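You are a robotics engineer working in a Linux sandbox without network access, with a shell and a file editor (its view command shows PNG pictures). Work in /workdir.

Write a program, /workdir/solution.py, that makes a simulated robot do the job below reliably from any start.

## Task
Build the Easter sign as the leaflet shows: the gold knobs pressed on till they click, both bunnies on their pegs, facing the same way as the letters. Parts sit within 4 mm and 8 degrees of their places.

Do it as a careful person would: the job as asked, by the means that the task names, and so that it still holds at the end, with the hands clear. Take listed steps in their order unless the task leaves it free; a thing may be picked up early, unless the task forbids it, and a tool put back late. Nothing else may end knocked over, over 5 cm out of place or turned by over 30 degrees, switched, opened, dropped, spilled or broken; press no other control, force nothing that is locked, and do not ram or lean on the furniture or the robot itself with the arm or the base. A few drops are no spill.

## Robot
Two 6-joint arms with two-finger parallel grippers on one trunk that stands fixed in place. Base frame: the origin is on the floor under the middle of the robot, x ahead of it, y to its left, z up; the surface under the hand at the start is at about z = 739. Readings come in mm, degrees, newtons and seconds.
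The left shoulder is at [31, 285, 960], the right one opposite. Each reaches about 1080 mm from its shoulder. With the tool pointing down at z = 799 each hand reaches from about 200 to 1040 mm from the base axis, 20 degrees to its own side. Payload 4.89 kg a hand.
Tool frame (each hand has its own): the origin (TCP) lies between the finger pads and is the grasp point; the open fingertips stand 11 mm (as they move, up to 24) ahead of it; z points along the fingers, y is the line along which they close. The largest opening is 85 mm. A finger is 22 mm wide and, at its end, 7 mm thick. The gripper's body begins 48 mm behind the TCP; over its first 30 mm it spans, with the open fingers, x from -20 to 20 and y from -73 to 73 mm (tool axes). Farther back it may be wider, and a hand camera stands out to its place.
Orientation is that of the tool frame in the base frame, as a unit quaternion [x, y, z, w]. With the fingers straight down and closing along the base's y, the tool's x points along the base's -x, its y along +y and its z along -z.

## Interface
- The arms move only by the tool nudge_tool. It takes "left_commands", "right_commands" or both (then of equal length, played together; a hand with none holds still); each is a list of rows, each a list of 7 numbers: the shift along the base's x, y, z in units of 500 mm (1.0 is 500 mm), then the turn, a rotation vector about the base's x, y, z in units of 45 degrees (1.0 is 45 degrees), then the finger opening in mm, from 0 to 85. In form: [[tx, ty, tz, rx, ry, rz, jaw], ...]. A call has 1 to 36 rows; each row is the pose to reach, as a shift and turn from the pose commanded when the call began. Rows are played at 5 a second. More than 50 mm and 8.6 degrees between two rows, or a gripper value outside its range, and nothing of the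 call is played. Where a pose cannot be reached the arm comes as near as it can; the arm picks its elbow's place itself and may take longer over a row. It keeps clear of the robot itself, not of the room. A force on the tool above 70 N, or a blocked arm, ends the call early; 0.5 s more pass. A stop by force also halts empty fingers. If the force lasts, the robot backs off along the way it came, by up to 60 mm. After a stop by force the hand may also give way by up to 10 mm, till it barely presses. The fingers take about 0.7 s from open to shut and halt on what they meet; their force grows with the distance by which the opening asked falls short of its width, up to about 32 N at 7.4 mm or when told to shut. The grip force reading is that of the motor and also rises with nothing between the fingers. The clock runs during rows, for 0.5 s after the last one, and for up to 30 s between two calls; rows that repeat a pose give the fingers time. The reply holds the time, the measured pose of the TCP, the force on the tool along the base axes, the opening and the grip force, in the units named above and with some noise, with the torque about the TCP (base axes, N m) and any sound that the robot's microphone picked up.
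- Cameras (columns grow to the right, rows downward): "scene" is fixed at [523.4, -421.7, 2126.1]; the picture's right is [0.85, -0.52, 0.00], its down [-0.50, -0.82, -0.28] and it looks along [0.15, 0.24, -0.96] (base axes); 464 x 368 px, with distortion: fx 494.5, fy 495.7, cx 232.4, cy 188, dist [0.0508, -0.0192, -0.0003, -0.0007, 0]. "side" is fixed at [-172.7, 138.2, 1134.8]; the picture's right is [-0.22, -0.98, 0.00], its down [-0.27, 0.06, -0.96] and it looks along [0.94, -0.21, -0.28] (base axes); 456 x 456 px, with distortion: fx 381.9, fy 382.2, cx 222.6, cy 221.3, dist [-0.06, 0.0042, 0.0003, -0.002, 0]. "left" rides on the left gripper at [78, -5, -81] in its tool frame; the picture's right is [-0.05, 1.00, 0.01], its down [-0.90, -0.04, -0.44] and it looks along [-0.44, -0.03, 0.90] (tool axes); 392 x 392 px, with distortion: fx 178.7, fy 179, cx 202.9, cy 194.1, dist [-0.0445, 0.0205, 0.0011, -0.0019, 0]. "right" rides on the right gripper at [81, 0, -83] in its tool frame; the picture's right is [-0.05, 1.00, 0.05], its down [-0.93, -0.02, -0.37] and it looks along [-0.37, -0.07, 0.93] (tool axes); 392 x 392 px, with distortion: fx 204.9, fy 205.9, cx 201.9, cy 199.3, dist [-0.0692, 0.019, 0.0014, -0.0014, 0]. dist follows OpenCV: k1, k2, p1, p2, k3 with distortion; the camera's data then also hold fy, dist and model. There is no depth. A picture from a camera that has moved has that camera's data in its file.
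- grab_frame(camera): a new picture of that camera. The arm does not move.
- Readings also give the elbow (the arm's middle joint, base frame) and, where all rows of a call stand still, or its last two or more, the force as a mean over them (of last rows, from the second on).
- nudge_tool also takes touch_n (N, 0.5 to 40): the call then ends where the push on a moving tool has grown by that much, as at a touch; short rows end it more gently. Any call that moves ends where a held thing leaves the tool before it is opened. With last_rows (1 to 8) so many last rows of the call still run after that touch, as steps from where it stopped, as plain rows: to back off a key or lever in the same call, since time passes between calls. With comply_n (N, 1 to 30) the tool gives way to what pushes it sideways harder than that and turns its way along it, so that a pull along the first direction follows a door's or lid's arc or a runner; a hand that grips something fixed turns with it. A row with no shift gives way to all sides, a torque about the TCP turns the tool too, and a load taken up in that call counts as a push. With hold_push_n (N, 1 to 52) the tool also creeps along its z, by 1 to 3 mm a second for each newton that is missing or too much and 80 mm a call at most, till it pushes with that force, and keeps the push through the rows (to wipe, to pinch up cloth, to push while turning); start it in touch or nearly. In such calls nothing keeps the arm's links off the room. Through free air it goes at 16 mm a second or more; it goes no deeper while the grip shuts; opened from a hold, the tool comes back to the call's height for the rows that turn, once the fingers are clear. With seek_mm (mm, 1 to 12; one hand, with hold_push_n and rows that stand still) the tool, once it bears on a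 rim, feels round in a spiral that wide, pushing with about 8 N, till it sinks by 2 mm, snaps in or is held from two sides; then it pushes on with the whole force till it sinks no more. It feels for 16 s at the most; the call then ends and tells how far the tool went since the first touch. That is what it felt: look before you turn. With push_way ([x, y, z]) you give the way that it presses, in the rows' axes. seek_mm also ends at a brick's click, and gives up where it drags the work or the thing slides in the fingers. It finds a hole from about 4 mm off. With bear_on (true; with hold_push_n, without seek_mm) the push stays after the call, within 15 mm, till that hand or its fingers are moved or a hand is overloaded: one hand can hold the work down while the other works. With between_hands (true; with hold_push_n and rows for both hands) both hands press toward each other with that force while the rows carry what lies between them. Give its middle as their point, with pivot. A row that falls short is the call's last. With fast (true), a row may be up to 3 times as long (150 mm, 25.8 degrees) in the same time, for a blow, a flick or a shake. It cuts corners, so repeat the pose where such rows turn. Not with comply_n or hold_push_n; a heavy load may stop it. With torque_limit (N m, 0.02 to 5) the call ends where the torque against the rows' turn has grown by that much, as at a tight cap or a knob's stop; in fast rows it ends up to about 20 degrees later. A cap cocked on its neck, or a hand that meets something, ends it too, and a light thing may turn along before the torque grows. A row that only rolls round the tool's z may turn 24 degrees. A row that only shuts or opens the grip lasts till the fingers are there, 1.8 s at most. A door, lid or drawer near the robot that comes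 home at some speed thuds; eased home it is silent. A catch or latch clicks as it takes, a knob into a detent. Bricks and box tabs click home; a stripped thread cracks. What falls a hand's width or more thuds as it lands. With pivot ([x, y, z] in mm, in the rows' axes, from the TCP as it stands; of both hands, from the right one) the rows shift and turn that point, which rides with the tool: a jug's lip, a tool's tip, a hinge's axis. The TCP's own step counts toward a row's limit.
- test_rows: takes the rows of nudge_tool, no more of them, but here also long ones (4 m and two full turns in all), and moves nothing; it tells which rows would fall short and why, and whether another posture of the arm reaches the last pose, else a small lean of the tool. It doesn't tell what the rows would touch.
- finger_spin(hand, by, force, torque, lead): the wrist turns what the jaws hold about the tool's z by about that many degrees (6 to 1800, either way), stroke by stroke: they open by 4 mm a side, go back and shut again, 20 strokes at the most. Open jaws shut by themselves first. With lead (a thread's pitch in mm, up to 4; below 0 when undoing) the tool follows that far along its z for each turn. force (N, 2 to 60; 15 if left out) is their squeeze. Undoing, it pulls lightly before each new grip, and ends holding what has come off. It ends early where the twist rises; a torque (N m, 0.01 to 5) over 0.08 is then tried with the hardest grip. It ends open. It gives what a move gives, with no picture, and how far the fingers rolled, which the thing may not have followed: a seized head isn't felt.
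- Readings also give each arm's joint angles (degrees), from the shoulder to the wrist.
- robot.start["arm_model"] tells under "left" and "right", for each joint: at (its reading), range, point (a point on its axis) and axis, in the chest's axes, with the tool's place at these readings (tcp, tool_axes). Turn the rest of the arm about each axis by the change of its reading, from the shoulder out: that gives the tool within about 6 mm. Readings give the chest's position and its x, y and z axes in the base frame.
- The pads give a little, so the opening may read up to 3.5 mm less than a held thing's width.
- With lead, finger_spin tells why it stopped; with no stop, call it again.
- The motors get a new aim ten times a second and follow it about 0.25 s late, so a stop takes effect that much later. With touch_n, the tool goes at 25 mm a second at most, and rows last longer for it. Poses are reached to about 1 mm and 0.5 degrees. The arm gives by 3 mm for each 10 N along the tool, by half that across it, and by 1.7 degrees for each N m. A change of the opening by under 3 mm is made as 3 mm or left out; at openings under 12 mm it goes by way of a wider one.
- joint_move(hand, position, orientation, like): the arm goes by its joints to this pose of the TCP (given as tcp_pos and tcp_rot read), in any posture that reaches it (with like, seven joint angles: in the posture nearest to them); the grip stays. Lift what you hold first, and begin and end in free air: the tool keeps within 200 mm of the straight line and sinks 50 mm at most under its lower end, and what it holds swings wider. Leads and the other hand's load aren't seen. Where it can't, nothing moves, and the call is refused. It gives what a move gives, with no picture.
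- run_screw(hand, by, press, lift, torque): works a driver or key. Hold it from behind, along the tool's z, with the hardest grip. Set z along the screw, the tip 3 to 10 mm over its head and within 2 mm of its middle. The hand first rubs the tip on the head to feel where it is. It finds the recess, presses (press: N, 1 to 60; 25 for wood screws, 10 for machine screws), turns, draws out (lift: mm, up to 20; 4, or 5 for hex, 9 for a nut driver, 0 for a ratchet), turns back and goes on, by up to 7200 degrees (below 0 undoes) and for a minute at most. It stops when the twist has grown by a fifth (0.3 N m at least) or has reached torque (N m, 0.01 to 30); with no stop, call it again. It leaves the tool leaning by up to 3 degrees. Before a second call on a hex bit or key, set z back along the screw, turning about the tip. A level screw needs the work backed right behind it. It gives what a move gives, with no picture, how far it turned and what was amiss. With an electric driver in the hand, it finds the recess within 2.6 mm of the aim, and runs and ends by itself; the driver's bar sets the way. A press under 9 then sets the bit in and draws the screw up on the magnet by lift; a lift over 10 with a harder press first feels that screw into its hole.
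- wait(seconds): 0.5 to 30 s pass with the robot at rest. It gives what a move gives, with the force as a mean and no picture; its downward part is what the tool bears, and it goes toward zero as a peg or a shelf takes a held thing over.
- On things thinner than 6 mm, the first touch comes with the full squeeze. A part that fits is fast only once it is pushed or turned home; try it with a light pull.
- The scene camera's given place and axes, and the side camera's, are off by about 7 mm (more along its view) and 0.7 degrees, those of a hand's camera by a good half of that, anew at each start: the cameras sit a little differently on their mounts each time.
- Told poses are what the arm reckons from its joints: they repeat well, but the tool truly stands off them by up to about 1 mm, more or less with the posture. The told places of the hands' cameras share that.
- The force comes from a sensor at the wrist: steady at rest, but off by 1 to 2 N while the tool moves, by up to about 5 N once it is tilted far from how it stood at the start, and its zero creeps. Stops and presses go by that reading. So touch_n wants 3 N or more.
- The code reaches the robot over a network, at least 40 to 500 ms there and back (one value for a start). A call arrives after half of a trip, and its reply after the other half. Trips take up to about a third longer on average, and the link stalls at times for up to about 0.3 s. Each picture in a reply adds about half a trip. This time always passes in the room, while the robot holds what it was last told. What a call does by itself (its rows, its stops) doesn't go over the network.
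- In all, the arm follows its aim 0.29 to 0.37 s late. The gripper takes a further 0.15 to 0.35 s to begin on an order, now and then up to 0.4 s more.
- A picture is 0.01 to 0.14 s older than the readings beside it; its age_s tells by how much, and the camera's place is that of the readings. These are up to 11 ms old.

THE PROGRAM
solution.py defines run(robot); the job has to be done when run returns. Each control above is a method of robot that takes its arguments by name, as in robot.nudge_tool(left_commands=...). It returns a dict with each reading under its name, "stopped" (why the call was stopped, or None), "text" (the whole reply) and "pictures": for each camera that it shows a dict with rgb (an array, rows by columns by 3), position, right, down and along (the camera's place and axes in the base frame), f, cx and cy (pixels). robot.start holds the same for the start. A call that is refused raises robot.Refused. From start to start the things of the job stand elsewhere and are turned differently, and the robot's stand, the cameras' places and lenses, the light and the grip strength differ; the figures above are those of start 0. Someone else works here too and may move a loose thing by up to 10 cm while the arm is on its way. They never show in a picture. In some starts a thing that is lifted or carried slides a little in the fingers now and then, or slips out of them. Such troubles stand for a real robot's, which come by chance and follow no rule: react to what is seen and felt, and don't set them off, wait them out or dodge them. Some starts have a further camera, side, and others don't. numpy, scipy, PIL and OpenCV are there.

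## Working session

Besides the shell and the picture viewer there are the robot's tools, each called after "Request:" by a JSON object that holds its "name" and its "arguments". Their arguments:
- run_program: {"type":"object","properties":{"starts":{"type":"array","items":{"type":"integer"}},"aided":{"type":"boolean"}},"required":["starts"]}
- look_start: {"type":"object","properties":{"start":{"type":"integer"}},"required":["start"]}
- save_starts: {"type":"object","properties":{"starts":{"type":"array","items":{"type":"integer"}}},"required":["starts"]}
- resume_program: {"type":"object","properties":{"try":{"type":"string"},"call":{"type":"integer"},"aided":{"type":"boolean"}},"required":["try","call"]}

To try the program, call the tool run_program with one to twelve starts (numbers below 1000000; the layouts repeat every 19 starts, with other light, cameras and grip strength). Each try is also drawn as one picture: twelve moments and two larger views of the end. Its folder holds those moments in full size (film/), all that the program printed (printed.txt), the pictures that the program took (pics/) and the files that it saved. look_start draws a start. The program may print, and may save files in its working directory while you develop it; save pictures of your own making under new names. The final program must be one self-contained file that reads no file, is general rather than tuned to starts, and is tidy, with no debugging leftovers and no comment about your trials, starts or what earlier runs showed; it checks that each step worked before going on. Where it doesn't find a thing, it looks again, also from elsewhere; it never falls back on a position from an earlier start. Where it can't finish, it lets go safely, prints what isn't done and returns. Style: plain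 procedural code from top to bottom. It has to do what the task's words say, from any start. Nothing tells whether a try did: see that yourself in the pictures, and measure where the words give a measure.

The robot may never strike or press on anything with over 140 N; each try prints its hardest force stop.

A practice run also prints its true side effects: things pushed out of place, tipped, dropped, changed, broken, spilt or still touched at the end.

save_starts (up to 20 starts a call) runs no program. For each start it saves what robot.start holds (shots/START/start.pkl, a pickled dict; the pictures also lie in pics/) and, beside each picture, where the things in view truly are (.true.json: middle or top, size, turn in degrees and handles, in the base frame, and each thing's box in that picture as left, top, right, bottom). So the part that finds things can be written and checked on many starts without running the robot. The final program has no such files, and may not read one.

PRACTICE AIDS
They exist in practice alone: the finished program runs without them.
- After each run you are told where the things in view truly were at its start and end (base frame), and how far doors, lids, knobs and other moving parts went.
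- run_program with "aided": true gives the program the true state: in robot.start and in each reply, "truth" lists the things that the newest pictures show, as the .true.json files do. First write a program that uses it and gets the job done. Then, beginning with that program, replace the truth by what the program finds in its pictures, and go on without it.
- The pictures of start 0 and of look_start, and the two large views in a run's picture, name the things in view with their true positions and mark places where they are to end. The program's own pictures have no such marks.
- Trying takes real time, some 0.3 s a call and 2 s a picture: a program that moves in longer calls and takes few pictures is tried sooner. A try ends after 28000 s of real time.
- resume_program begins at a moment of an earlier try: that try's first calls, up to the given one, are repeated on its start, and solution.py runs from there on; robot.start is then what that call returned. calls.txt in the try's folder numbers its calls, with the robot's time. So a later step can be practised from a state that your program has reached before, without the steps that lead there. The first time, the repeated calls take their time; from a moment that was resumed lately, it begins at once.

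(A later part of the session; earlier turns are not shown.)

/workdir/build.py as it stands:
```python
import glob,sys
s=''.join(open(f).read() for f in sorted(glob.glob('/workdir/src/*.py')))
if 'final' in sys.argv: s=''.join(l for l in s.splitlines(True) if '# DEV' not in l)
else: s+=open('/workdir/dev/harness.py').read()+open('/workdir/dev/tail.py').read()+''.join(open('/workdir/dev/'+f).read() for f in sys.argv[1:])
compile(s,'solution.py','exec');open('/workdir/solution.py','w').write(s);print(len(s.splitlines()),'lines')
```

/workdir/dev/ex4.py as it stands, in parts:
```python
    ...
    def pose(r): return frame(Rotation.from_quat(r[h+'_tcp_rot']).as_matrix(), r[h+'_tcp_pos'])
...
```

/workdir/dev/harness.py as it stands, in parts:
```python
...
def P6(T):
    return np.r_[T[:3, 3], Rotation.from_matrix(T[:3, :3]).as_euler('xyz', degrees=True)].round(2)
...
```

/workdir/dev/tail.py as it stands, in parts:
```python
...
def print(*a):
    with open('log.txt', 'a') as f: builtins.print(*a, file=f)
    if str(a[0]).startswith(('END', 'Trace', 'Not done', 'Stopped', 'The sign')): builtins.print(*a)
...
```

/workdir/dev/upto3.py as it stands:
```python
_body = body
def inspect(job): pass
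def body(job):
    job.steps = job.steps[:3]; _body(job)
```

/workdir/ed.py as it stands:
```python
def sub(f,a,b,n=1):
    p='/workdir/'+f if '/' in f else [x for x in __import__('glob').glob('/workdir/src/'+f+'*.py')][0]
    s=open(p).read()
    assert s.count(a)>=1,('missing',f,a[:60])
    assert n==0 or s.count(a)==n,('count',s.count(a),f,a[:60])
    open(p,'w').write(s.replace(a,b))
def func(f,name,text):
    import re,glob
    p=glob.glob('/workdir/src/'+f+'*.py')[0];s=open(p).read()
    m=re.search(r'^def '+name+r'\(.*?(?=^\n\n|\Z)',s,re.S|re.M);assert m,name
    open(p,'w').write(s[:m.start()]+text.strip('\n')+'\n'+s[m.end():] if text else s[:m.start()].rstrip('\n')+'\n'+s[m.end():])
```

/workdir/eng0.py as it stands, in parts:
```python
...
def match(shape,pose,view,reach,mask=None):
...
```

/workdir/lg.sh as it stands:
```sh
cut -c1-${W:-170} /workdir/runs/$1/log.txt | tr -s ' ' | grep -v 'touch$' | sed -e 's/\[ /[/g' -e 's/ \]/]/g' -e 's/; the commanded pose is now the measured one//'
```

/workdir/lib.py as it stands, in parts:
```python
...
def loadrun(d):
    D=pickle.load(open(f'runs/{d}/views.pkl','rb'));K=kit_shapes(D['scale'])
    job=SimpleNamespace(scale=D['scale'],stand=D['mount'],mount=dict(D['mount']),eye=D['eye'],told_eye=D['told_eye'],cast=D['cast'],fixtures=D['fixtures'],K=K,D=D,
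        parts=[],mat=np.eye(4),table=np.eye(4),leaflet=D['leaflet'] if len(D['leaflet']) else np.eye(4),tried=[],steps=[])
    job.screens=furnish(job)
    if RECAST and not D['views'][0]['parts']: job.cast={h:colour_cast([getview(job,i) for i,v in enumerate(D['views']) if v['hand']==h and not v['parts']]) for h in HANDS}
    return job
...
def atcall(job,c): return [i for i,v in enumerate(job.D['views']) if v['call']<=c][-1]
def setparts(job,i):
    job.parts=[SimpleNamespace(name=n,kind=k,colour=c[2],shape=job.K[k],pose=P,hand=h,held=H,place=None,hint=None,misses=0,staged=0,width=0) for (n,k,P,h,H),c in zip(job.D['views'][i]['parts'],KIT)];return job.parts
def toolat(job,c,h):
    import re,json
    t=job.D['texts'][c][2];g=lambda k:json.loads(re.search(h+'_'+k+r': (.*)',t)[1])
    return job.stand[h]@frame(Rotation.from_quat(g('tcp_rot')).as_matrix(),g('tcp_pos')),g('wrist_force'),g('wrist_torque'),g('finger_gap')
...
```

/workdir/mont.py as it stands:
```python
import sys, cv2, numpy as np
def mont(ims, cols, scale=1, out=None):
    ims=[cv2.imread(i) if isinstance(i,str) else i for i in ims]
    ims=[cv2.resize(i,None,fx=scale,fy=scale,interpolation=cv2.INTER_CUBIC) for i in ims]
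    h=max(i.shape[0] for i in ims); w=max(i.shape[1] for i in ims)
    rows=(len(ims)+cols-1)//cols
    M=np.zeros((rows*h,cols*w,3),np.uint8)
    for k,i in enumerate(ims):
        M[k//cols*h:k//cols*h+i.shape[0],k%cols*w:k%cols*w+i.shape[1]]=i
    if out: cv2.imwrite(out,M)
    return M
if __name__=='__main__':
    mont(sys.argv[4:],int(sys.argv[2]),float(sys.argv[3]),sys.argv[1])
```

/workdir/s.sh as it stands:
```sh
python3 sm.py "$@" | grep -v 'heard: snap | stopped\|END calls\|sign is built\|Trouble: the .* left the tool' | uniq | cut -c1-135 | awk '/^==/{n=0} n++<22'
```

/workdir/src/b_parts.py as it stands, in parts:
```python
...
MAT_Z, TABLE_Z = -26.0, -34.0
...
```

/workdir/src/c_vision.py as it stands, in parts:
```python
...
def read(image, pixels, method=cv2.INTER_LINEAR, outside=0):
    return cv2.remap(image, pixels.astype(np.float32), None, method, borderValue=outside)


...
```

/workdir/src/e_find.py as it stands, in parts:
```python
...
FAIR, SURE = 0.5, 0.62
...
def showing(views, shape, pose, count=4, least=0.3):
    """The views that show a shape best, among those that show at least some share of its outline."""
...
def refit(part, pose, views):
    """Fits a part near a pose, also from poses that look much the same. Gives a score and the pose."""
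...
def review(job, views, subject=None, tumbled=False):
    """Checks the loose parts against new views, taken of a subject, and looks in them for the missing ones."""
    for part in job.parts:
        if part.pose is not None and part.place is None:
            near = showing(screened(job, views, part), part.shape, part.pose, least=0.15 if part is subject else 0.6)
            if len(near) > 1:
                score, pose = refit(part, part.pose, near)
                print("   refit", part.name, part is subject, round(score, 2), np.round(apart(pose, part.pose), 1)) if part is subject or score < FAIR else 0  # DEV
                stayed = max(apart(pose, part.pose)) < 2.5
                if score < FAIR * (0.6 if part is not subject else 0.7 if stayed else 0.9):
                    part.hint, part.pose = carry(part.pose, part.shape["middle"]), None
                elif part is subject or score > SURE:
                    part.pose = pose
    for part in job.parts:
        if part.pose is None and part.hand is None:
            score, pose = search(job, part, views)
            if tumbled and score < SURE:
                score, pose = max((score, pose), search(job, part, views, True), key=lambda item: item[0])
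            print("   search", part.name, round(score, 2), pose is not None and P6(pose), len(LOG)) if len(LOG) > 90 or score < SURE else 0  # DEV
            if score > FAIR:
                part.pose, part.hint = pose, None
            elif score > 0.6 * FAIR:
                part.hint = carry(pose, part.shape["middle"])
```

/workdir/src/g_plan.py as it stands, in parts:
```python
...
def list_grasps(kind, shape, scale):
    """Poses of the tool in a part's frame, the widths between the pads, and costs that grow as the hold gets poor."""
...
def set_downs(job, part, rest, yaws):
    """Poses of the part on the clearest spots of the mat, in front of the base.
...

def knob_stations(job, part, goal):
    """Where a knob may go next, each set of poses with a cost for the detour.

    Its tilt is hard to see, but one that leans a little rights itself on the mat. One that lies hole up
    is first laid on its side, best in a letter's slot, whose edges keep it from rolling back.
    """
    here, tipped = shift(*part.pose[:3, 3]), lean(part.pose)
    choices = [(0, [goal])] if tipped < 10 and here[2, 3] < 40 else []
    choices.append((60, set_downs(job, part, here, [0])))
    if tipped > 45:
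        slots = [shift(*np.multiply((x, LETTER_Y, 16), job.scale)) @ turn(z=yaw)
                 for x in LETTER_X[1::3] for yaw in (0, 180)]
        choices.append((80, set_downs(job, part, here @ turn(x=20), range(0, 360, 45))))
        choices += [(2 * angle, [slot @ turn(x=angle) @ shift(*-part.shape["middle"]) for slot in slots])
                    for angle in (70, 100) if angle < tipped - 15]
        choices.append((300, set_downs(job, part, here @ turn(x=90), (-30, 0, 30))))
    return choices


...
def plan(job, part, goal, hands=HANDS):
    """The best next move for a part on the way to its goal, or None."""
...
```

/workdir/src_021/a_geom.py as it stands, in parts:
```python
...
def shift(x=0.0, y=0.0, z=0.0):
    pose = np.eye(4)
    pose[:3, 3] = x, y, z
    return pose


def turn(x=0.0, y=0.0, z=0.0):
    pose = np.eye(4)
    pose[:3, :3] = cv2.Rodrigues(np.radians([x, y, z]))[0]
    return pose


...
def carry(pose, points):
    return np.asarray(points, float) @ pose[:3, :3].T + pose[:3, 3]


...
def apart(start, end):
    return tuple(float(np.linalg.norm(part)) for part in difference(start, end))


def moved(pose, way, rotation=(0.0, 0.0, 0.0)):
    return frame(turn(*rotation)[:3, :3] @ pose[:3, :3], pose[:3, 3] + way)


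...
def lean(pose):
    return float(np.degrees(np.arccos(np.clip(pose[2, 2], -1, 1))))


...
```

View /workdir/v/a.png

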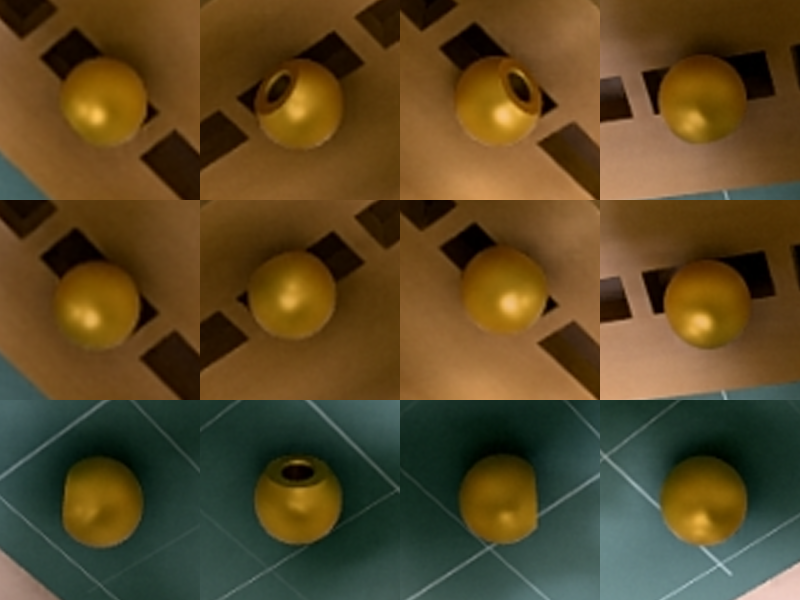

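```bash
cd /workdir && export OMP_NUM_THREADS=1 OPENBLAS_NUM_THREADS=1; cat > t40.py <<'EOF'
from lib import *
import lib,re,os
lib.RECAST=False
for d in sorted(os.listdir('runs')):
    f=f'runs/{d}/log.txt'
    if not os.path.exists(f) or d<'010': continue
    L=open(f).read().split('\n');job=None
    for i,l in enumerate(L):
        if re.match(r'knob \w+ \d+ False',l):
            h=[x for x in L[i:i+8] if x.strip().startswith('hold')]
            r=[x for x in L[i:i+12] if 'refit knob True' in x]
            if not h: continue
            c=int(h[0].split()[1])
            try:
                job=job or loadrun(d);p=[p for p in setparts(job,atcall(job,c)) if p.hand][0];T=toolat(job,c+1,p.hand)[0];K=T@p.held
                print(d,c,'tilt',round(180-lean(T)),'lean',round(lean(K)),'centre over mat',round(carry(K,(0,0,8.6*job.scale))[2]+26*job.scale,1),'jaw slope',round(T[2,1],2),r and r[0].strip())
            except Exception as e: print(d,c,e)
EOF
python3 t40.py
```

```text
022_start81 228 tilt 45 lean 90 centre over mat 12.6 jaw slope -0.0 refit knob True 0.05 [ 12.6 120.1]
022_start81 258 tilt 15 lean 90 centre over mat 12.2 jaw slope 0.01 refit knob True 0.05 [ 10.8 138.5]
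022_start81 289 tilt 30 lean 90 centre over mat 11.4 jaw slope 0.0 refit knob True 0.04 [ 11.4 120. ]
022_start81 319 tilt 45 lean 90 centre over mat 13.6 jaw slope 0.0 refit knob True 0.04 [ 12.7 120. ]
022_start81 349 tilt 30 lean 90 centre over mat 11.3 jaw slope -0.0 refit knob True 0.67 [  4.7 116.3]
022_start81 370 tilt 60 lean 0 centre over mat 12.3 jaw slope 0.0 refit knob True 0.8 [  4.2 150.3]
023_start81 19 tilt 30 lean 90 centre over mat 36.4 jaw slope 0.0 refit knob True 0.72 [ 2.6 92.5]
023_start81 40 tilt 15 lean 90 centre over mat 36.0 jaw slope 0.0 refit knob True 0.71 [ 3.8 83.6]
023_start81 62 tilt 0 lean 90 centre over mat 35.9 jaw slope -0.0 refit knob True 0.7 [  2.8 100.5]
023_start81 83 tilt 15 lean 90 centre over mat 11.2 jaw slope 0.0 refit knob True 0.05 [ 11.3 104.4]
023_start81 115 tilt 45 lean 90 centre over mat 12.1 jaw slope 0.0 refit knob True 0.74 [  1.9 124.8]
023_start81 137 tilt 60 lean 0 centre over mat 13.2 jaw slope -0.0 refit knob True 0.81 [ 5.5 30. ]
024_start81 19 tilt 50 lean 70 centre over mat 35.4 jaw slope 0.0 refit knob True 0.7 [ 6.8 97.6]
024_start81 58 tilt 35 lean 70 centre over mat 36.1 jaw slope -0.0 refit knob True 0.74 [ 10.7 109. ]
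024_start81 167 tilt 60 lean 0 centre over mat 12.8 jaw slope -0.0 refit knob True 0.73 [  4.5 179.1]
```

```bash
cd /workdir && export OMP_NUM_THREADS=1 OPENBLAS_NUM_THREADS=1; cat > e7.py <<'EOF'
from ed import *
func('g_','knob_stations','''def knob_stations(job, part, goal):
    """Where a knob may go next, each set of poses with a cost for the detour.

    Its tilt is hard to see, but one that leans a little rights itself on the mat. One that lies hole up
    is first laid on its side, best with its top against the rail's cradle, which keeps it from rolling back.
    """
    here, tipped = shift(*part.pose[:3, 3]), lean(part.pose)
    choices = [(0, [goal])] if tipped < 10 and here[2, 3] < 40 else []
    choices.append((60, set_downs(job, part, here, [0])))
    if tipped > 45:
        chocked = [job.mat @ shift(*np.multiply((x, -162.3, MAT_Z + 16), job.scale)) @ turn(x=-90) for x in (-70, 70)]
        choices += [(80, set_downs(job, part, here @ turn(x=20), range(0, 360, 45))),
                    (160, [pose for pose in chocked if apart(pose, here)[0] > 20]),
                    (300, set_downs(job, part, here @ turn(x=90), (-90, 90, 180)))]
    return choices
''')
sub('e_','''            if score > FAIR:
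                part.pose, part.hint = pose, None
''','''            if score > FAIR:
                part.pose = refit(part, pose, showing(views, part.shape, pose))[1] if part is subject else pose
                part.hint = None
''')
EOF
python3 e7.py; python3 mkres.py 022_start81 211 upto3.py; python3 -c "
from lib import *
job=loadrun('022_start81');job.shapes=job.K
job.grasps = {k: list_grasps(k, job.K[k], job.scale) for k in ['knob']}
for c in (223,253,284):
  for p in setparts(job,atcall(job,c)):
    if p.kind=='knob' and lean(p.pose)>45:
        t=time.time();m=plan(job,p,shift(132,36,63));print(P6(p.pose),m.cost,m.hand,P6(m.end),lean(m.start@m.grasp),lean(m.end@m.grasp),time.time()-t)
        p.pose=moved(m.end,(0,2.5,-4.7))@shift(z=8.6)@turn(x=-15)@shift(z=-8.6);p.staged=1;m=plan(job,p,shift(132,36,63));print('  ',lean(p.pose),m.cost,m.hand,P6(m.end),lean(m.start@m.grasp),lean(m.end@m.grasp),time.time()-t) if m else print(None)
"
```

```text
1936 lines
resume at call 210
[ 181.8  -176.34   -6.47  165.97   24.43  120.78] 209.80480510581106 right [  69.69 -161.58   -9.96  -90.     90.      0.  ] 147.92846073008252 150.0 0.6639614105224609
   90.0 126.79952810661496 right [  29.87 -199.12  -21.39    0.      0.   -120.  ] 135.0 135.00000000000003 0.9253177642822266
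[ 213.02 -229.58   -9.73 -123.8    -5.23    9.78] 187.15105789934006 right [  69.69 -161.58   -9.96  -90.     90.      0.  ] 160.51032181420013 165.00000000000003 1.6322505474090576
   90.0 126.79952810661496 right [  29.87 -199.12  -21.39    0.      0.   -120.  ] 135.0 135.00000000000003 1.9268240928649902
[ -11.47 -216.61   -6.42 -163.51   20.75 -103.29] 206.66186297774576 left [ -69.69 -161.58   -9.96  -90.    -90.      0.  ] 160.8832827505642 135.00000000000003 0.5919537544250488
   90.0 133.87575183039883 left [-149.34 -202.47  -18.93    0.     20.     90.  ] 165.00000000000003 125.00000000000001 0.9603431224822998
```

Request:
{"name": "resume_program", "arguments": {"try": "022_start81", "call": 210, "aided": true}}

```text
start 81: the program ran to its end; ended at 717 s after 119 calls; force stops 0; side effects: none; picture: runs/025_start81/film.png
truly, at the start (base frame, mm): fence post middle [748.0, 214.0, 785.0], turned 92.0 degrees; fence post middle [683.0, 218.0, 785.0], turned -99.0 degrees; fence rail middle [533.0, -117.0, 754.0], turned 80.0 degrees; fence picket middle [750.0, 129.0, 800.0], turned -94.0 degrees; fence picket middle [705.0, 132.0, 800.0], turned -94.0 degrees; fence picket middle [660.0, 134.0, 800.0], turned -94.0 degrees; fence picket middle [616.0, 137.0, 800.0], turned -94.0 degrees; fence picket middle [557.0, 131.0, 800.0], turned -105.0 degrees; pink letter middle [640.0, -399.0, 772.0], turned -95.0 degrees; yellow letter middle [810.0, -435.0, 740.0], turned 110.0 degrees; green letter middle [787.0, -406.0, 750.0], turned 170.0 degrees; blue letter middle [778.0, -501.0, 764.0], turned 106.0 degrees; purple letter middle [483.0, -497.0, 772.0], turned 48.0 degrees; orange letter middle [502.0, -441.0,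 772.0], turned 131.0 degrees; black bunny middle [438.0, -424.0, 771.0], turned 101.0 degrees; beige bunny middle [474.0, 119.0, 771.0], turned 35.0 degrees
truly, at the end (base frame, mm): fence post middle [720.0, -7.0, 797.0], turned 86.0 degrees; fence post middle [704.0, -271.0, 797.0], turned -94.0 degrees; fence rail middle [713.0, -139.0, 826.0], turned 86.0 degrees; fence picket middle [750.0, 129.0, 800.0], turned -94.0 degrees; fence picket middle [705.0, 132.0, 800.0], turned -94.0 degrees; fence picket middle [661.0, 134.0, 800.0], turned -94.0 degrees; fence picket middle [616.0, 137.0, 800.0], turned -94.0 degrees; fence picket middle [557.0, 131.0, 800.0], turned -105.0 degrees; pink letter middle [640.0, -399.0, 772.0], turned -95.0 degrees; yellow letter middle [810.0, -435.0, 740.0], turned 110.0 degrees; green letter middle [787.0, -406.0, 750.0], turned 170.0 degrees; blue letter middle [778.0, -501.0, 764.0], turned 106.0 degrees; purple letter middle [483.0, -497.0, 772.0], turned 48.0 degrees; orange letter middle [501.0, -441.0, 772.0], turned 131.0 degrees; black bunny middle [438.0, -424.0, 771.0], turned 101.0 degrees; beige bunny middle [474.0, 119.0, 771.0], turned 35.0 degrees
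The sign is built.
END left []
END calls 120 pics 37 robot time 716.5 real 205
```

```bash
cd /workdir && sh lg.sh 025_start81 | grep -v 'still\|gap' | cut -c1-170
```

```text
 refit knob True 0.71 [16.9 150.8]
knob right 207 False [181.23 -177.69 -6.51 175.53 28.92 162.8] # 10
 hold 19 [(0.64, [-0.2, 0.1, -0.2, 0.0]), (0.68, [1.0, 0.1, -1.8, -0.0])] False
 refit knob True 0.75 [6. 87.7]
knob right 194 False [71.66 -158.18 -9.35 -122.61 5.16 -9.41] # 32
 hold 42 [(0.57, [-0.2, 0.0, -0.2, -0.0]), (0.72, [1.7, -0.0, -2.1, -0.0])] False
 refit knob True 0.26 [13.5 68.5]
knob left 155 False [-78.94 -157.99 -10.46 -112.95 0.26 -0.39] # 55
 refit knob True 0.72 [4.3 0.]
knob left 175 False [-74.69 -158.86 -10.54 -112.95 0.26 -0.39] # 72
 hold 80 [(0.53, [0.1, 0.2, 0.1, 0.0]), (0.51, [0.0, 0.1, 0.1, -0.0])] False
 refit knob True 0.69 [5.5 91.8]
knob left 61 True [-27.98 -200.44 -25.83 0. 0. 0.] # 93
 hold 101 [(0.76, [-0.3, 0.1, -0.3, -0.0]), (0.8, [0.6, 0.1, -1.5, 0.0])] False
 short 0 [-0.37 -0.77 10.13 0.02 0.37 -0.04] [0.76 0.65 1.9]
 hold 104 [(0.72, [-0.2, 0.1, 0.0, -0.0]), (0.72, [-0.2, 0.1, 0.1, 0.0])] False
 short 0 [-0.43 0.23 1.08 -0.07 0.09 0.1] [1.05 0.87 1.3]
 push 22 [129.96 31.94 88.95 179.91 15.8 -119.96] [1.02 0.95 16.14]
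 refit knob True 0.81 [1.5 119.9]
 => [-0.39 0.42 1.35 0. 0. 120.] True
 #117 heard: snap
 push 20 [129.03 31.55 105.74 -179.89 15.56 -123.34] [0.27 0.19 14.86]
The sign is built.
END left []
END calls 120 pics 37 robot time 716.5 real 205
```

```bash
cd /workdir && python3 build.py
```

```text
1915 lines
```

Request:
{"name": "run_program", "arguments": {"starts": [82,83,84,85,86,87,88,89], "aided": true}}

```text
start 82: the program ran to its end; ended at 1333 s after 572 calls; force stops 0; side effects: none; picture: runs/026_start82/film.png
truly, at the start (base frame, mm): fence post middle [796.0, 424.0, 798.0], turned 98.0 degrees; fence post middle [732.0, 415.0, 798.0], turned 103.0 degrees; fence rail middle [664.0, 58.0, 771.0], turned 109.0 degrees; fence picket middle [815.0, 341.0, 813.0], turned -82.0 degrees; fence picket middle [773.0, 335.0, 813.0], turned -81.0 degrees; fence picket middle [726.0, 329.0, 813.0], turned -82.0 degrees; fence picket middle [682.0, 323.0, 813.0], turned -82.0 degrees; fence picket middle [638.0, 317.0, 813.0], turned -82.0 degrees; pink letter middle [924.0, -238.0, 785.0], turned -50.0 degrees; yellow letter middle [705.0, -216.0, 785.0], turned -72.0 degrees; green letter middle [961.0, -195.0, 777.0], turned -86.0 degrees; blue letter middle [823.0, -275.0, 785.0], turned 98.0 degrees; purple letter middle [812.0, -196.0, 785.0], turned -82.0 degrees; orange letter middle [698.0, -272.0, 785.0], turned -10.0 degrees; black bunny middle [636.0, -178.0, 784.0], turned -51.0 degrees; beige bunny middle [630.0, 382.0, 784.0], turned -169.0 degrees
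truly, at the end (base frame, mm): fence post middle [812.0, 202.0, 810.0], turned 98.0 degrees; fence post middle [849.0, -58.0, 810.0], turned 98.0 degrees; fence rail middle [831.0, 72.0, 839.0], turned 98.0 degrees; fence picket middle [824.0, 118.0, 825.0], turned -82.0 degrees; fence picket middle [818.0, 163.0, 825.0], turned -82.0 degrees; fence picket middle [830.0, 73.0, 825.0], turned -82.0 degrees; fence picket middle [837.0, 27.0, 825.0], turned -82.0 degrees; fence picket middle [843.0, -19.0, 825.0], turned -82.0 degrees; pink letter middle [756.0, 168.0, 797.0], turned -82.0 degrees; yellow letter middle [762.0, 125.0, 797.0], turned 98.0 degrees; green letter middle [767.0, 84.0, 797.0], turned -82.0 degrees; blue letter middle [772.0, 44.0, 797.0], turned -82.0 degrees; purple letter middle [778.0, 2.0, 797.0], turned -82.0 degrees; orange letter middle [784.0, -40.0, 797.0], turned -82.0 degrees; black bunny middle [755.0, 232.0, 810.0], turned 9.0 degrees; beige bunny middle [802.0, -102.0, 810.0], turned 6.0 degrees
The sign is built.
END calls 573 pics 184 robot time 1333.3 real 1065

start 83: the program ran to its end; ended at 1197 s after 551 calls; force stops 0; side effects: none; picture: runs/026_start83/film.png
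truly, at the start (base frame, mm): fence post middle [707.0, 357.0, 790.0], turned 95.0 degrees; fence post middle [644.0, 352.0, 790.0], turned -170.0 degrees; fence rail middle [566.0, -15.0, 763.0], turned 101.0 degrees; fence picket middle [721.0, 276.0, 805.0], turned -85.0 degrees; fence picket middle [678.0, 272.0, 805.0], turned -85.0 degrees; fence picket middle [634.0, 268.0, 805.0], turned -85.0 degrees; fence picket middle [590.0, 265.0, 805.0], turned -85.0 degrees; fence picket middle [547.0, 261.0, 805.0], turned -85.0 degrees; pink letter middle [563.0, -304.0, 777.0], turned 10.0 degrees; yellow letter middle [768.0, -321.0, 777.0], turned -84.0 degrees; green letter middle [575.0, -377.0, 777.0], turned -18.0 degrees; blue letter middle [976.0, -323.0, 770.0], turned 121.0 degrees; purple letter middle [845.0, -303.0, 756.0], turned -178.0 degrees; orange letter middle [689.0, -250.0, 777.0], turned 95.0 degrees; black bunny middle [492.0, 357.0, 776.0], turned 127.0 degrees; beige bunny middle [482.0, -161.0, 776.0], turned -159.0 degrees
truly, at the end (base frame, mm): fence post middle [712.0, 140.0, 802.0], turned 95.0 degrees; fence post middle [732.0, -116.0, 802.0], turned -176.0 degrees; fence rail middle [722.0, 12.0, 830.0], turned 95.0 degrees; fence picket middle [718.0, 57.0, 817.0], turned -85.0 degrees; fence picket middle [714.0, 101.0, 817.0], turned -85.0 degrees; fence picket middle [722.0, 12.0, 817.0], turned -85.0 degrees; fence picket middle [725.0, -33.0, 817.0], turned -85.0 degrees; fence picket middle [729.0, -78.0, 817.0], turned -85.0 degrees; pink letter middle [653.0, 109.0, 789.0], turned -85.0 degrees; yellow letter middle [656.0, 68.0, 789.0], turned 95.0 degrees; green letter middle [660.0, 27.0, 789.0], turned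 -86.0 degrees; blue letter middle [663.0, -13.0, 789.0], turned -85.0 degrees; purple letter middle [667.0, -54.0, 789.0], turned -85.0 degrees; orange letter middle [670.0, -95.0, 789.0], turned -85.0 degrees; black bunny middle [657.0, 172.0, 802.0], turned 5.0 degrees; beige bunny middle [683.0, -158.0, 802.0], turned 5.0 degrees
The sign is built.
END calls 552 pics 171 robot time 1196.6 real 1010

start 84: the program ran to its end; ended at 1291 s after 518 calls; force stops 0; side effects: none; picture: runs/026_start84/film.png
truly, at the start (base frame, mm): fence post middle [732.0, 153.0, 786.0], turned 82.0 degrees; fence post middle [670.0, 161.0, 786.0], turned -103.0 degrees; fence rail middle [527.0, -181.0, 760.0], turned 84.0 degrees; fence picket middle [728.0, 72.0, 801.0], turned -98.0 degrees; fence picket middle [685.0, 78.0, 801.0], turned -98.0 degrees; fence picket middle [643.0, 84.0, 801.0], turned -98.0 degrees; fence picket middle [600.0, 89.0, 801.0], turned -98.0 degrees; fence picket middle [558.0, 95.0, 801.0], turned -98.0 degrees; pink letter middle [732.0, -493.0, 743.0], turned -71.0 degrees; yellow letter middle [463.0, -423.0, 774.0], turned 86.0 degrees; green letter middle [646.0, -508.0, 774.0], turned -100.0 degrees; blue letter middle [701.0, -565.0, 767.0], turned 122.0 degrees; purple letter middle [713.0, -459.0, 767.0], turned 102.0 degrees; orange letter middle [459.0, -480.0, 774.0], turned 83.0 degrees; black bunny middle [717.0, 236.0, 766.0], turned 131.0 degrees; beige bunny middle [471.0, -91.0, 773.0], turned -8.0 degrees
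truly, at the end (base frame, mm): fence post middle [690.0, -56.0, 798.0], turned 82.0 degrees; fence post middle [655.0, -305.0, 798.0], turned -97.0 degrees; fence rail middle [672.0, -181.0, 826.0], turned 82.0 degrees; fence picket middle [678.0, -137.0, 813.0], turned -98.0 degrees; fence picket middle [684.0, -93.0, 813.0], turned -98.0 degrees; fence picket middle [672.0, -180.0, 813.0], turned -98.0 degrees; fence picket middle [666.0, -224.0, 813.0], turned -98.0 degrees; fence picket middle [660.0, -268.0, 813.0], turned -98.0 degrees; pink letter middle [628.0, -74.0, 786.0], turned -98.0 degrees; yellow letter middle [622.0, -113.0, 786.0], turned -98.0 degrees; green letter middle [616.0, -153.0, 786.0], turned -98.0 degrees; blue letter middle [611.0, -193.0, 786.0], turned -98.0 degrees; purple letter middle [605.0, -232.0, 786.0], turned -98.0 degrees; orange letter middle [600.0, -272.0, 786.0], turned -98.0 degrees; black bunny middle [644.0, -14.0, 798.0], turned -4.0 degrees; beige bunny middle [600.0, -335.0, 798.0], turned -7.0 degrees
The sign is built.
END calls 519 pics 164 robot time 1291.1 real 1054

start 85: the program ran to its end; ended at 1121 s after 526 calls; force stops 0; side effects: none; picture: runs/026_start85/film.png
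truly, at the start (base frame, mm): fence post middle [706.0, 379.0, 794.0], turned 100.0 degrees; fence post middle [646.0, 368.0, 794.0], turned -75.0 degrees; fence rail middle [602.0, 8.0, 768.0], turned 95.0 degrees; fence picket middle [733.0, 302.0, 808.0], turned -80.0 degrees; fence picket middle [686.0, 294.0, 808.0], turned -80.0 degrees; fence picket middle [644.0, 286.0, 808.0], turned -80.0 degrees; fence picket middle [602.0, 279.0, 808.0], turned -80.0 degrees; fence picket middle [561.0, 271.0, 808.0], turned -80.0 degrees; pink letter middle [655.0, -330.0, 782.0], turned 8.0 degrees; yellow letter middle [846.0, -316.0, 782.0], turned 42.0 degrees; green letter middle [740.0, -329.0, 782.0], turned -131.0 degrees; blue letter middle [640.0, -280.0, 782.0], turned 0.0 degrees; purple letter middle [828.0, -268.0, 782.0], turned -79.0 degrees; orange letter middle [897.0, -228.0, 751.0], turned 92.0 degrees; black bunny middle [558.0, -177.0, 780.0], turned 128.0 degrees; beige bunny middle [507.0, 233.0, 780.0], turned -75.0 degrees
truly, at the end (base frame, mm): fence post middle [731.0, 170.0, 805.0], turned 101.0 degrees; fence post middle [775.0, -75.0, 805.0], turned -80.0 degrees; fence rail middle [753.0, 48.0, 833.0], turned 100.0 degrees; fence picket middle [745.0, 90.0, 819.0], turned -80.0 degrees; fence picket middle [737.0, 133.0, 819.0], turned -80.0 degrees; fence picket middle [753.0, 48.0, 819.0], turned -80.0 degrees; fence picket middle [760.0, 5.0, 819.0], turned -80.0 degrees; fence picket middle [768.0, -38.0, 819.0], turned -80.0 degrees; pink letter middle [677.0, 135.0, 793.0], turned -80.0 degrees; yellow letter middle [684.0, 96.0, 793.0], turned 100.0 degrees; green letter middle [692.0, 57.0, 793.0], turned -80.0 degrees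; blue letter middle [699.0, 18.0, 793.0], turned 100.0 degrees; purple letter middle [706.0, -20.0, 793.0], turned -80.0 degrees; orange letter middle [713.0, -59.0, 793.0], turned -80.0 degrees; black bunny middle [676.0, 196.0, 805.0], turned 11.0 degrees; beige bunny middle [732.0, -118.0, 805.0], turned 10.0 degrees
The sign is built.
END calls 527 pics 168 robot time 1120.9 real 925

start 86: the program ran to its end; ended at 1287 s after 519 calls; force stops 0; side effects: none; picture: runs/026_start86/film.png
truly, at the start (base frame, mm): fence post middle [891.0, 95.0, 784.0], turned 76.0 degrees; fence post middle [831.0, 110.0, 784.0], turned -105.0 degrees; fence rail middle [652.0, -193.0, 758.0], turned -104.0 degrees; fence picket middle [878.0, 15.0, 799.0], turned -104.0 degrees; fence picket middle [836.0, 25.0, 799.0], turned -104.0 degrees; fence picket middle [795.0, 36.0, 799.0], turned -104.0 degrees; fence picket middle [753.0, 46.0, 799.0], turned -104.0 degrees; fence picket middle [712.0, 57.0, 799.0], turned -104.0 degrees; pink letter middle [547.0, -488.0, 772.0], turned 116.0 degrees; yellow letter middle [653.0, -572.0, 772.0], turned 15.0 degrees; green letter middle [779.0, -605.0, 764.0], turned 32.0 degrees; blue letter middle [811.0, -548.0, 764.0], turned -36.0 degrees; purple letter middle [682.0, -460.0, 772.0], turned -102.0 degrees; orange letter middle [554.0, -539.0, 772.0], turned -110.0 degrees; black bunny middle [609.0, -44.0, 771.0], turned -94.0 degrees; beige bunny middle [559.0, -410.0, 771.0], turned -6.0 degrees
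truly, at the end (base frame, mm): fence post middle [826.0, -107.0, 796.0], turned 75.0 degrees; fence post middle [765.0, -350.0, 796.0], turned 166.0 degrees; fence rail middle [795.0, -229.0, 824.0], turned -104.0 degrees; fence picket middle [774.0, -313.0, 810.0], turned -104.0 degrees; fence picket middle [795.0, -229.0, 810.0], turned -104.0 degrees; fence picket middle [806.0, -186.0, 810.0], turned -104.0 degrees; fence picket middle [816.0, -144.0, 810.0], turned -104.0 degrees; fence picket middle [784.0, -272.0, 810.0], turned -104.0 degrees; pink letter middle [762.0, -118.0, 783.0], turned -104.0 degrees; yellow letter middle [753.0, -157.0, 783.0], turned 76.0 degrees; green letter middle [743.0, -195.0, 783.0], turned -104.0 degrees; blue letter middle [733.0, -234.0, 783.0], turned 76.0 degrees; purple letter middle [724.0, -273.0, 783.0], turned -104.0 degrees; orange letter middle [714.0, -311.0, 783.0], turned -104.0 degrees; black bunny middle [786.0, -61.0, 796.0], turned -14.0 degrees; beige bunny middle [707.0, -373.0, 796.0], turned -14.0 degrees
The sign is built.
END calls 520 pics 164 robot time 1287.2 real 1005

start 87: the program ran to its end; ended at 1215 s after 521 calls; force stops 0; side effects: none; picture: runs/026_start87/film.png
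truly, at the start (base frame, mm): fence post middle [813.0, 324.0, 791.0], turned 96.0 degrees; fence post middle [751.0, 317.0, 791.0], turned 92.0 degrees; fence rail middle [671.0, -20.0, 761.0], turned -103.0 degrees; fence picket middle [831.0, 243.0, 806.0], turned -85.0 degrees; fence picket middle [786.0, 238.0, 806.0], turned -84.0 degrees; fence picket middle [742.0, 234.0, 806.0], turned -84.0 degrees; fence picket middle [699.0, 229.0, 806.0], turned -84.0 degrees; fence picket middle [656.0, 225.0, 806.0], turned -84.0 degrees; pink letter middle [955.0, -326.0, 771.0], turned 179.0 degrees; yellow letter middle [743.0, -365.0, 779.0], turned -83.0 degrees; green letter middle [704.0, -347.0, 779.0], turned 92.0 degrees; blue letter middle [913.0, -392.0, 779.0], turned -137.0 degrees; purple letter middle [686.0, -404.0, 779.0], turned -61.0 degrees; orange letter middle [695.0, -271.0, 779.0], turned -99.0 degrees; black bunny middle [553.0, 206.0, 777.0], turned 154.0 degrees; beige bunny middle [632.0, -283.0, 777.0], turned 2.0 degrees
truly, at the end (base frame, mm): fence post middle [822.0, 108.0, 803.0], turned 96.0 degrees; fence post middle [848.0, -146.0, 803.0], turned 6.0 degrees; fence rail middle [835.0, -19.0, 831.0], turned -84.0 degrees; fence picket middle [830.0, 24.0, 818.0], turned -84.0 degrees; fence picket middle [825.0, 70.0, 818.0], turned -84.0 degrees; fence picket middle [835.0, -19.0, 818.0], turned -84.0 degrees; fence picket middle [839.0, -63.0, 818.0], turned -84.0 degrees; fence picket middle [844.0, -108.0, 818.0], turned -84.0 degrees; pink letter middle [764.0, 75.0, 790.0], turned -84.0 degrees; yellow letter middle [769.0, 35.0, 790.0], turned 96.0 degrees; green letter middle [773.0, -5.0, 790.0], turned -84.0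 degrees; blue letter middle [777.0, -45.0, 790.0], turned -84.0 degrees; purple letter middle [781.0, -86.0, 790.0], turned -84.0 degrees; orange letter middle [785.0, -127.0, 790.0], turned -84.0 degrees; black bunny middle [767.0, 138.0, 803.0], turned 6.0 degrees; beige bunny middle [801.0, -188.0, 803.0], turned 6.0 degrees
The sign is built.
END calls 522 pics 167 robot time 1215.2 real 983

start 88: the program ran to its end; ended at 1214 s after 517 calls; force stops 0; side effects: none; picture: runs/026_start88/film.png
truly, at the start (base frame, mm): fence post middle [715.0, 424.0, 791.0], turned 6.0 degrees; fence post middle [656.0, 412.0, 791.0], turned 96.0 degrees; fence rail middle [626.0, 69.0, 765.0], turned -79.0 degrees; fence picket middle [738.0, 348.0, 805.0], turned -79.0 degrees; fence picket middle [697.0, 339.0, 805.0], turned -79.0 degrees; fence picket middle [656.0, 331.0, 805.0], turned -79.0 degrees; fence picket middle [615.0, 323.0, 805.0], turned -79.0 degrees; fence picket middle [574.0, 314.0, 805.0], turned -79.0 degrees; pink letter middle [666.0, -261.0, 779.0], turned -141.0 degrees; yellow letter middle [766.0, -153.0, 779.0], turned 102.0 degrees; green letter middle [931.0, -211.0, 772.0], turned 138.0 degrees; blue letter middle [895.0, -138.0, 772.0], turned -56.0 degrees; purple letter middle [648.0, -224.0, 779.0], turned -176.0 degrees; orange letter middle [698.0, -167.0, 779.0], turned -79.0 degrees; black bunny middle [579.0, 478.0, 771.0], turned -132.0 degrees; beige bunny middle [745.0, -333.0, 771.0], turned 81.0 degrees
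truly, at the end (base frame, mm): fence post middle [744.0, 218.0, 802.0], turned 11.0 degrees; fence post middle [793.0, -22.0, 802.0], turned 101.0 degrees; fence rail middle [768.0, 98.0, 829.0], turned -78.0 degrees; fence picket middle [759.0, 140.0, 817.0], turned -78.0 degrees; fence picket middle [752.0, 182.0, 817.0], turned -79.0 degrees; fence picket middle [768.0, 98.0, 817.0], turned -78.0 degrees; fence picket middle [776.0, 57.0, 817.0], turned -79.0 degrees; fence picket middle [785.0, 14.0, 817.0], turned -78.0 degrees; pink letter middle [692.0, 182.0, 790.0], turned -78.0 degrees; yellow letter middle [700.0, 144.0, 790.0], turned -78.0 degrees; green letter middle [708.0, 105.0, 790.0], turned -79.0 degrees; blue letter middle [716.0, 67.0, 790.0], turned 101.0 degrees; purple letter middle [724.0, 30.0, 790.0], turned -79.0 degrees; orange letter middle [731.0, -9.0, 790.0], turned -78.0 degrees; black bunny middle [689.0, 243.0, 802.0], turned 11.0 degrees; beige bunny middle [752.0, -67.0, 802.0], turned 12.0 degrees
The sign is built.
END calls 518 pics 168 robot time 1214.1 real 1019

start 89: the program ran to its end; ended at 1530 s after 598 calls; force stops 0; side effects: none; picture: runs/026_start89/film.png
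truly, at the start (base frame, mm): fence post middle [682.0, 280.0, 788.0], turned 167.0 degrees; fence post middle [618.0, 288.0, 788.0], turned 77.0 degrees; fence rail middle [469.0, -73.0, 760.0], turned 87.0 degrees; fence picket middle [678.0, 195.0, 803.0], turned -97.0 degrees; fence picket middle [634.0, 201.0, 803.0], turned -97.0 degrees; fence picket middle [590.0, 207.0, 803.0], turned -97.0 degrees; fence picket middle [545.0, 213.0, 803.0], turned -97.0 degrees; fence picket middle [501.0, 219.0, 803.0], turned -97.0 degrees; pink letter middle [403.0, -394.0, 775.0], turned -108.0 degrees; yellow letter middle [411.0, -314.0, 775.0], turned 76.0 degrees; green letter middle [678.0, -337.0, 767.0], turned 98.0 degrees; blue letter middle [668.0, -412.0, 767.0], turned 37.0 degrees; purple letter middle [533.0, -320.0, 775.0], turned 83.0 degrees; orange letter middle [419.0, -351.0, 775.0], turned -1.0 degrees; black bunny middle [399.0, 88.0, 774.0], turned 7.0 degrees; beige bunny middle [407.0, 183.0, 774.0], turned 30.0 degrees
truly, at the end (base frame, mm): fence post middle [606.0, -196.0, 800.0], turned 82.0 degrees; fence post middle [640.0, 63.0, 800.0], turned 83.0 degrees; fence rail middle [623.0, -67.0, 829.0], turned 82.0 degrees; fence picket middle [628.0, -21.0, 815.0], turned -98.0 degrees; fence picket middle [634.0, 23.0, 815.0], turned -97.0 degrees; fence picket middle [619.0, 56.0, 826.0], turned -74.0 degrees; fence picket middle [623.0, -68.0, 815.0], turned -97.0 degrees; fence picket middle [616.0, -112.0, 815.0], turned -97.0 degrees; pink letter middle [403.0, -394.0, 775.0], turned -108.0 degrees; yellow letter middle [411.0, -314.0, 775.0], turned 76.0 degrees; green letter middle [678.0, -337.0, 767.0], turned 98.0 degrees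; blue letter middle [668.0, -412.0, 767.0], turned 37.0 degrees; purple letter middle [533.0, -320.0, 775.0], turned 83.0 degrees; orange letter middle [419.0, -351.0, 775.0], turned -1.0 degrees; black bunny middle [399.0, 88.0, 774.0], turned 7.0 degrees; beige bunny middle [407.0, 183.0, 774.0], turned 30.0 degrees
Not done: picket, pink E, yellow A, green S, blue T, purple E, orange R, black bunny, beige bunny
END calls 599 pics 208 robot time 1530.4 real 1687
```

```bash
cd /workdir && sh s.sh 026_
```

```text
== 026_start82
  knob#173 short 0 [-0.45 0.12 10.35 0.22 0.49 0.04] [-0.58 -0.53 1.1]
  knob#173 short 0 [0.22 -0.31 4.57 0.41 -0.1 0.1] [-0.38 0.15 0.7]
  knob#173 => [1.5 -0.37 5.72 0. 0. 60.] False
  knob#198 refit knob True 0.52 [2.5 59.9]
  green#499 hold 507 [(0.56, [2.9, -0.2, 2.0, 0.0]), (0.58, [-0.0, 0.0, 7.5, 0.5])] False
  green#499 short 0 [-0.38 0.27 18.51 -0.01 0.1 0.28] [0.02 -0.61 1.1]
  green#499 hold 510 [(0.62, [-2.5, -0.0, 0.0, -0.0]), (0.58, [-1.9, -0.0, 0.0, 2.8])] False
== 026_start83
  green#369 short 0 [0.28 0.33 12.94 0.07 0.04 -0.11] [0.22 0.18 0.9]
  green#369 short 0 [0.07 -0.02 13.34 0.05 0.05 -0.13] [0.43 0.36 1.3]
  green#369 short 2 [-2.23 0.35 1.03 0.04 0.2 -0.12] [0.22 0.28 1.1]
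  blue#398 hold 406 [(0.66, [2.8, -0.1, 1.8, 0.0]), (0.7, [1.8, -0.0, 3.2, -0.5])] False
  blue#398 short 0 [0.33 -0.75 15.53 -0.19 0.04 -0.12] [-0.47 0.44 0.7]
  blue#398 hold 409 [(0.69, [-2.0, 0.1, 0.5, 0.0]), (0.69, [-2.1, 0.1, 0.6, -0.2])] False
== 026_start84
  knob#182 short 0 [-0.02 -0.39 8.43 -0.01 -0.09 -0.29] [-0.4 -0.05 0.4]
== 026_start85
== 026_start86
  post#87 short 0 [-0.04 -0.15 11.61 -0.11 0.09 -0.03] [2.35 -0.34 -0.1]
  post#87 short 0 [-0.31 -0.73 15.7 -0.13 0.09 -0.04] [2.16 -0.8 1.6]
  post#87 hold 102 [(0.68, [-1.8, 0.3, 1.1, 0.0]), (0.72, [-3.6, 0.4, 2.1, 4.2])] False
  post#87 short 2 [1.23 -0.64 13.34 -0.15 0.08 -0.04] [2.5 -0.51 1.4]
  post#87 short 2 [-0.85 0.18 -0.08 -0.16 0.1 -0.06] [1.55 -0.02 1.3]
  picket#225 hold 234 [(0.71, [6.5, 0.6, 3.5, 0.0]), (0.68, [5.8, 0.6, 2.4, 1.2])] False
  picket#225 short 0 [0.52 -0.21 85.01 -0.07 -0.2 0.08] [0.17 -0.27 0.4]
  picket#225 hold 237 [(0.71, [-5.7, 0.0, 1.5, 0.0]), (0.71, [-5.4, 0.0, 1.4, -0.3])] False
  beige#492 refit beige bunny True 0.49 [0.5 0.2]
== 026_start87
  purple#396 short 0 [-0.03 0.18 11.64 -0. 0.01 0.06] [0.17 -1.32 0.9]
  purple#396 hold 407 [(0.66, [1.9, -0.0, 0.0, -0.0]), (0.66, [2.7, -0.0, -0.1, 1.1])] False
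  pink#441 hold 449 [(0.5, [-1.7, 0.4, -1.0, -0.0]), (0.67, [-1.9, 0.3, 2.2, -3.2])] True
  pink#441 short 0 [0.14 0.03 12.06 0.03 0.03 -0.04] [-0.25 -1.48 -0.3]
  pink#441 short 0 [0.58 0.24 12.74 0.02 0.02 0.01] [-0.29 -1.88 0.1]
  pink#441 short 2 [1.39 0.02 13.21 0.04 0.1 -0.01] [-0.88 -0.71 0.6]
  pink#441 short 2 [-1.9 -0.09 1.19 -0.03 0.09 -0.02] [-0.85 -1.42 0.8]
  beige#494 refit beige bunny True 0.5 [2. 1.2]
== 026_start88
  knob#176 => [1.1 0.45 -3.08 0.2 -0.5 -0.06] False
  black#438 short 0 [0.54 0.25 8.87 -0.08 -0.13 0.05] [-0. -0.51 -0.1]
  black#438 firm 2.4375500978372067
  black#438 refit beige bunny True 0.08 [7. 5.3]
  black#438 search beige bunny 0.81 [466.17 -158.52 -30.33 -0.14 -0.23 63.76] 465
  black#438 refit beige bunny True 0.48 [1.1 0.]
  beige#469 #476 stopped in row 11 (right hand): the held thing left the tool
  beige#469 search beige bunny 0.6 [209.94 -40.27 -17.17 -0.5 -34.54 -2.14] 486
== 026_start89
  post#77 #85 heard: thud | stopped in row 8 (left hand): the held thing left the tool
  post#77 search post 0.71 [-361.67 78.1 -14.8 -97.88 -2.06 -4.1] 95
  post#99 #107 heard: thud | stopped in row 6 (left hand): the held thing left the tool
  post#99 search post 0.72 [-351.96 -14.78 -25.08 0.1 0.37 0.39] 117
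  knob#195 still knob 1 0.04 [0.3 0.]
  knob#195 refit knob True 0.07 [14.6 0.]
  knob#195 search knob 0.87 [-196.49 -158.88 -25.54 0. 0. 0.] 208
  knob#237 #244 stopped in row 5 (right hand): the held thing left the tool
  knob#237 search knob 0.74 [219.51 -148.57 -22.9 0. 0. 0.] 254
  knob#308 #315 stopped in row 5 (right hand): the held thing left the tool
  knob#308 search knob 0.82 [37.49 -251.96 -30.42 0. 0. 0.] 325
  picket#398 short 0 [0.25 -0.03 4.82 -0.09 -0.18 -0.08] [0.25 0.44 1.7]
  picket#398 firm 4.817010346143903
  picket#444 #452 stopped in row 10 (left hand): the held thing left the tool
  picket#444 search picket 0.41 [-20.84 53.06 56.01 -46.32 -62.07 -137.37] 462
  picket#444 search picket 0.46 [-1.13 41.69 63.01 -103.98 74.76 75.92] 470
  picket#444 search picket 0.37 [614.35 136.26 -9.38 -93.82 -71.42 -175.9] 504
  picket#444 search picket 0.55 [624.68 -48.52 -22.55 -94.68 78.94 -4.58] 510
  picket#515 short 0 [0.19 0.44 4.19 0.1 -0.25 -0.09] [-0.34 0.26 1.6]
  picket#515 firm 4.187004871912592
  picket#539 refit picket True 0.34 [4.7 13.]
```

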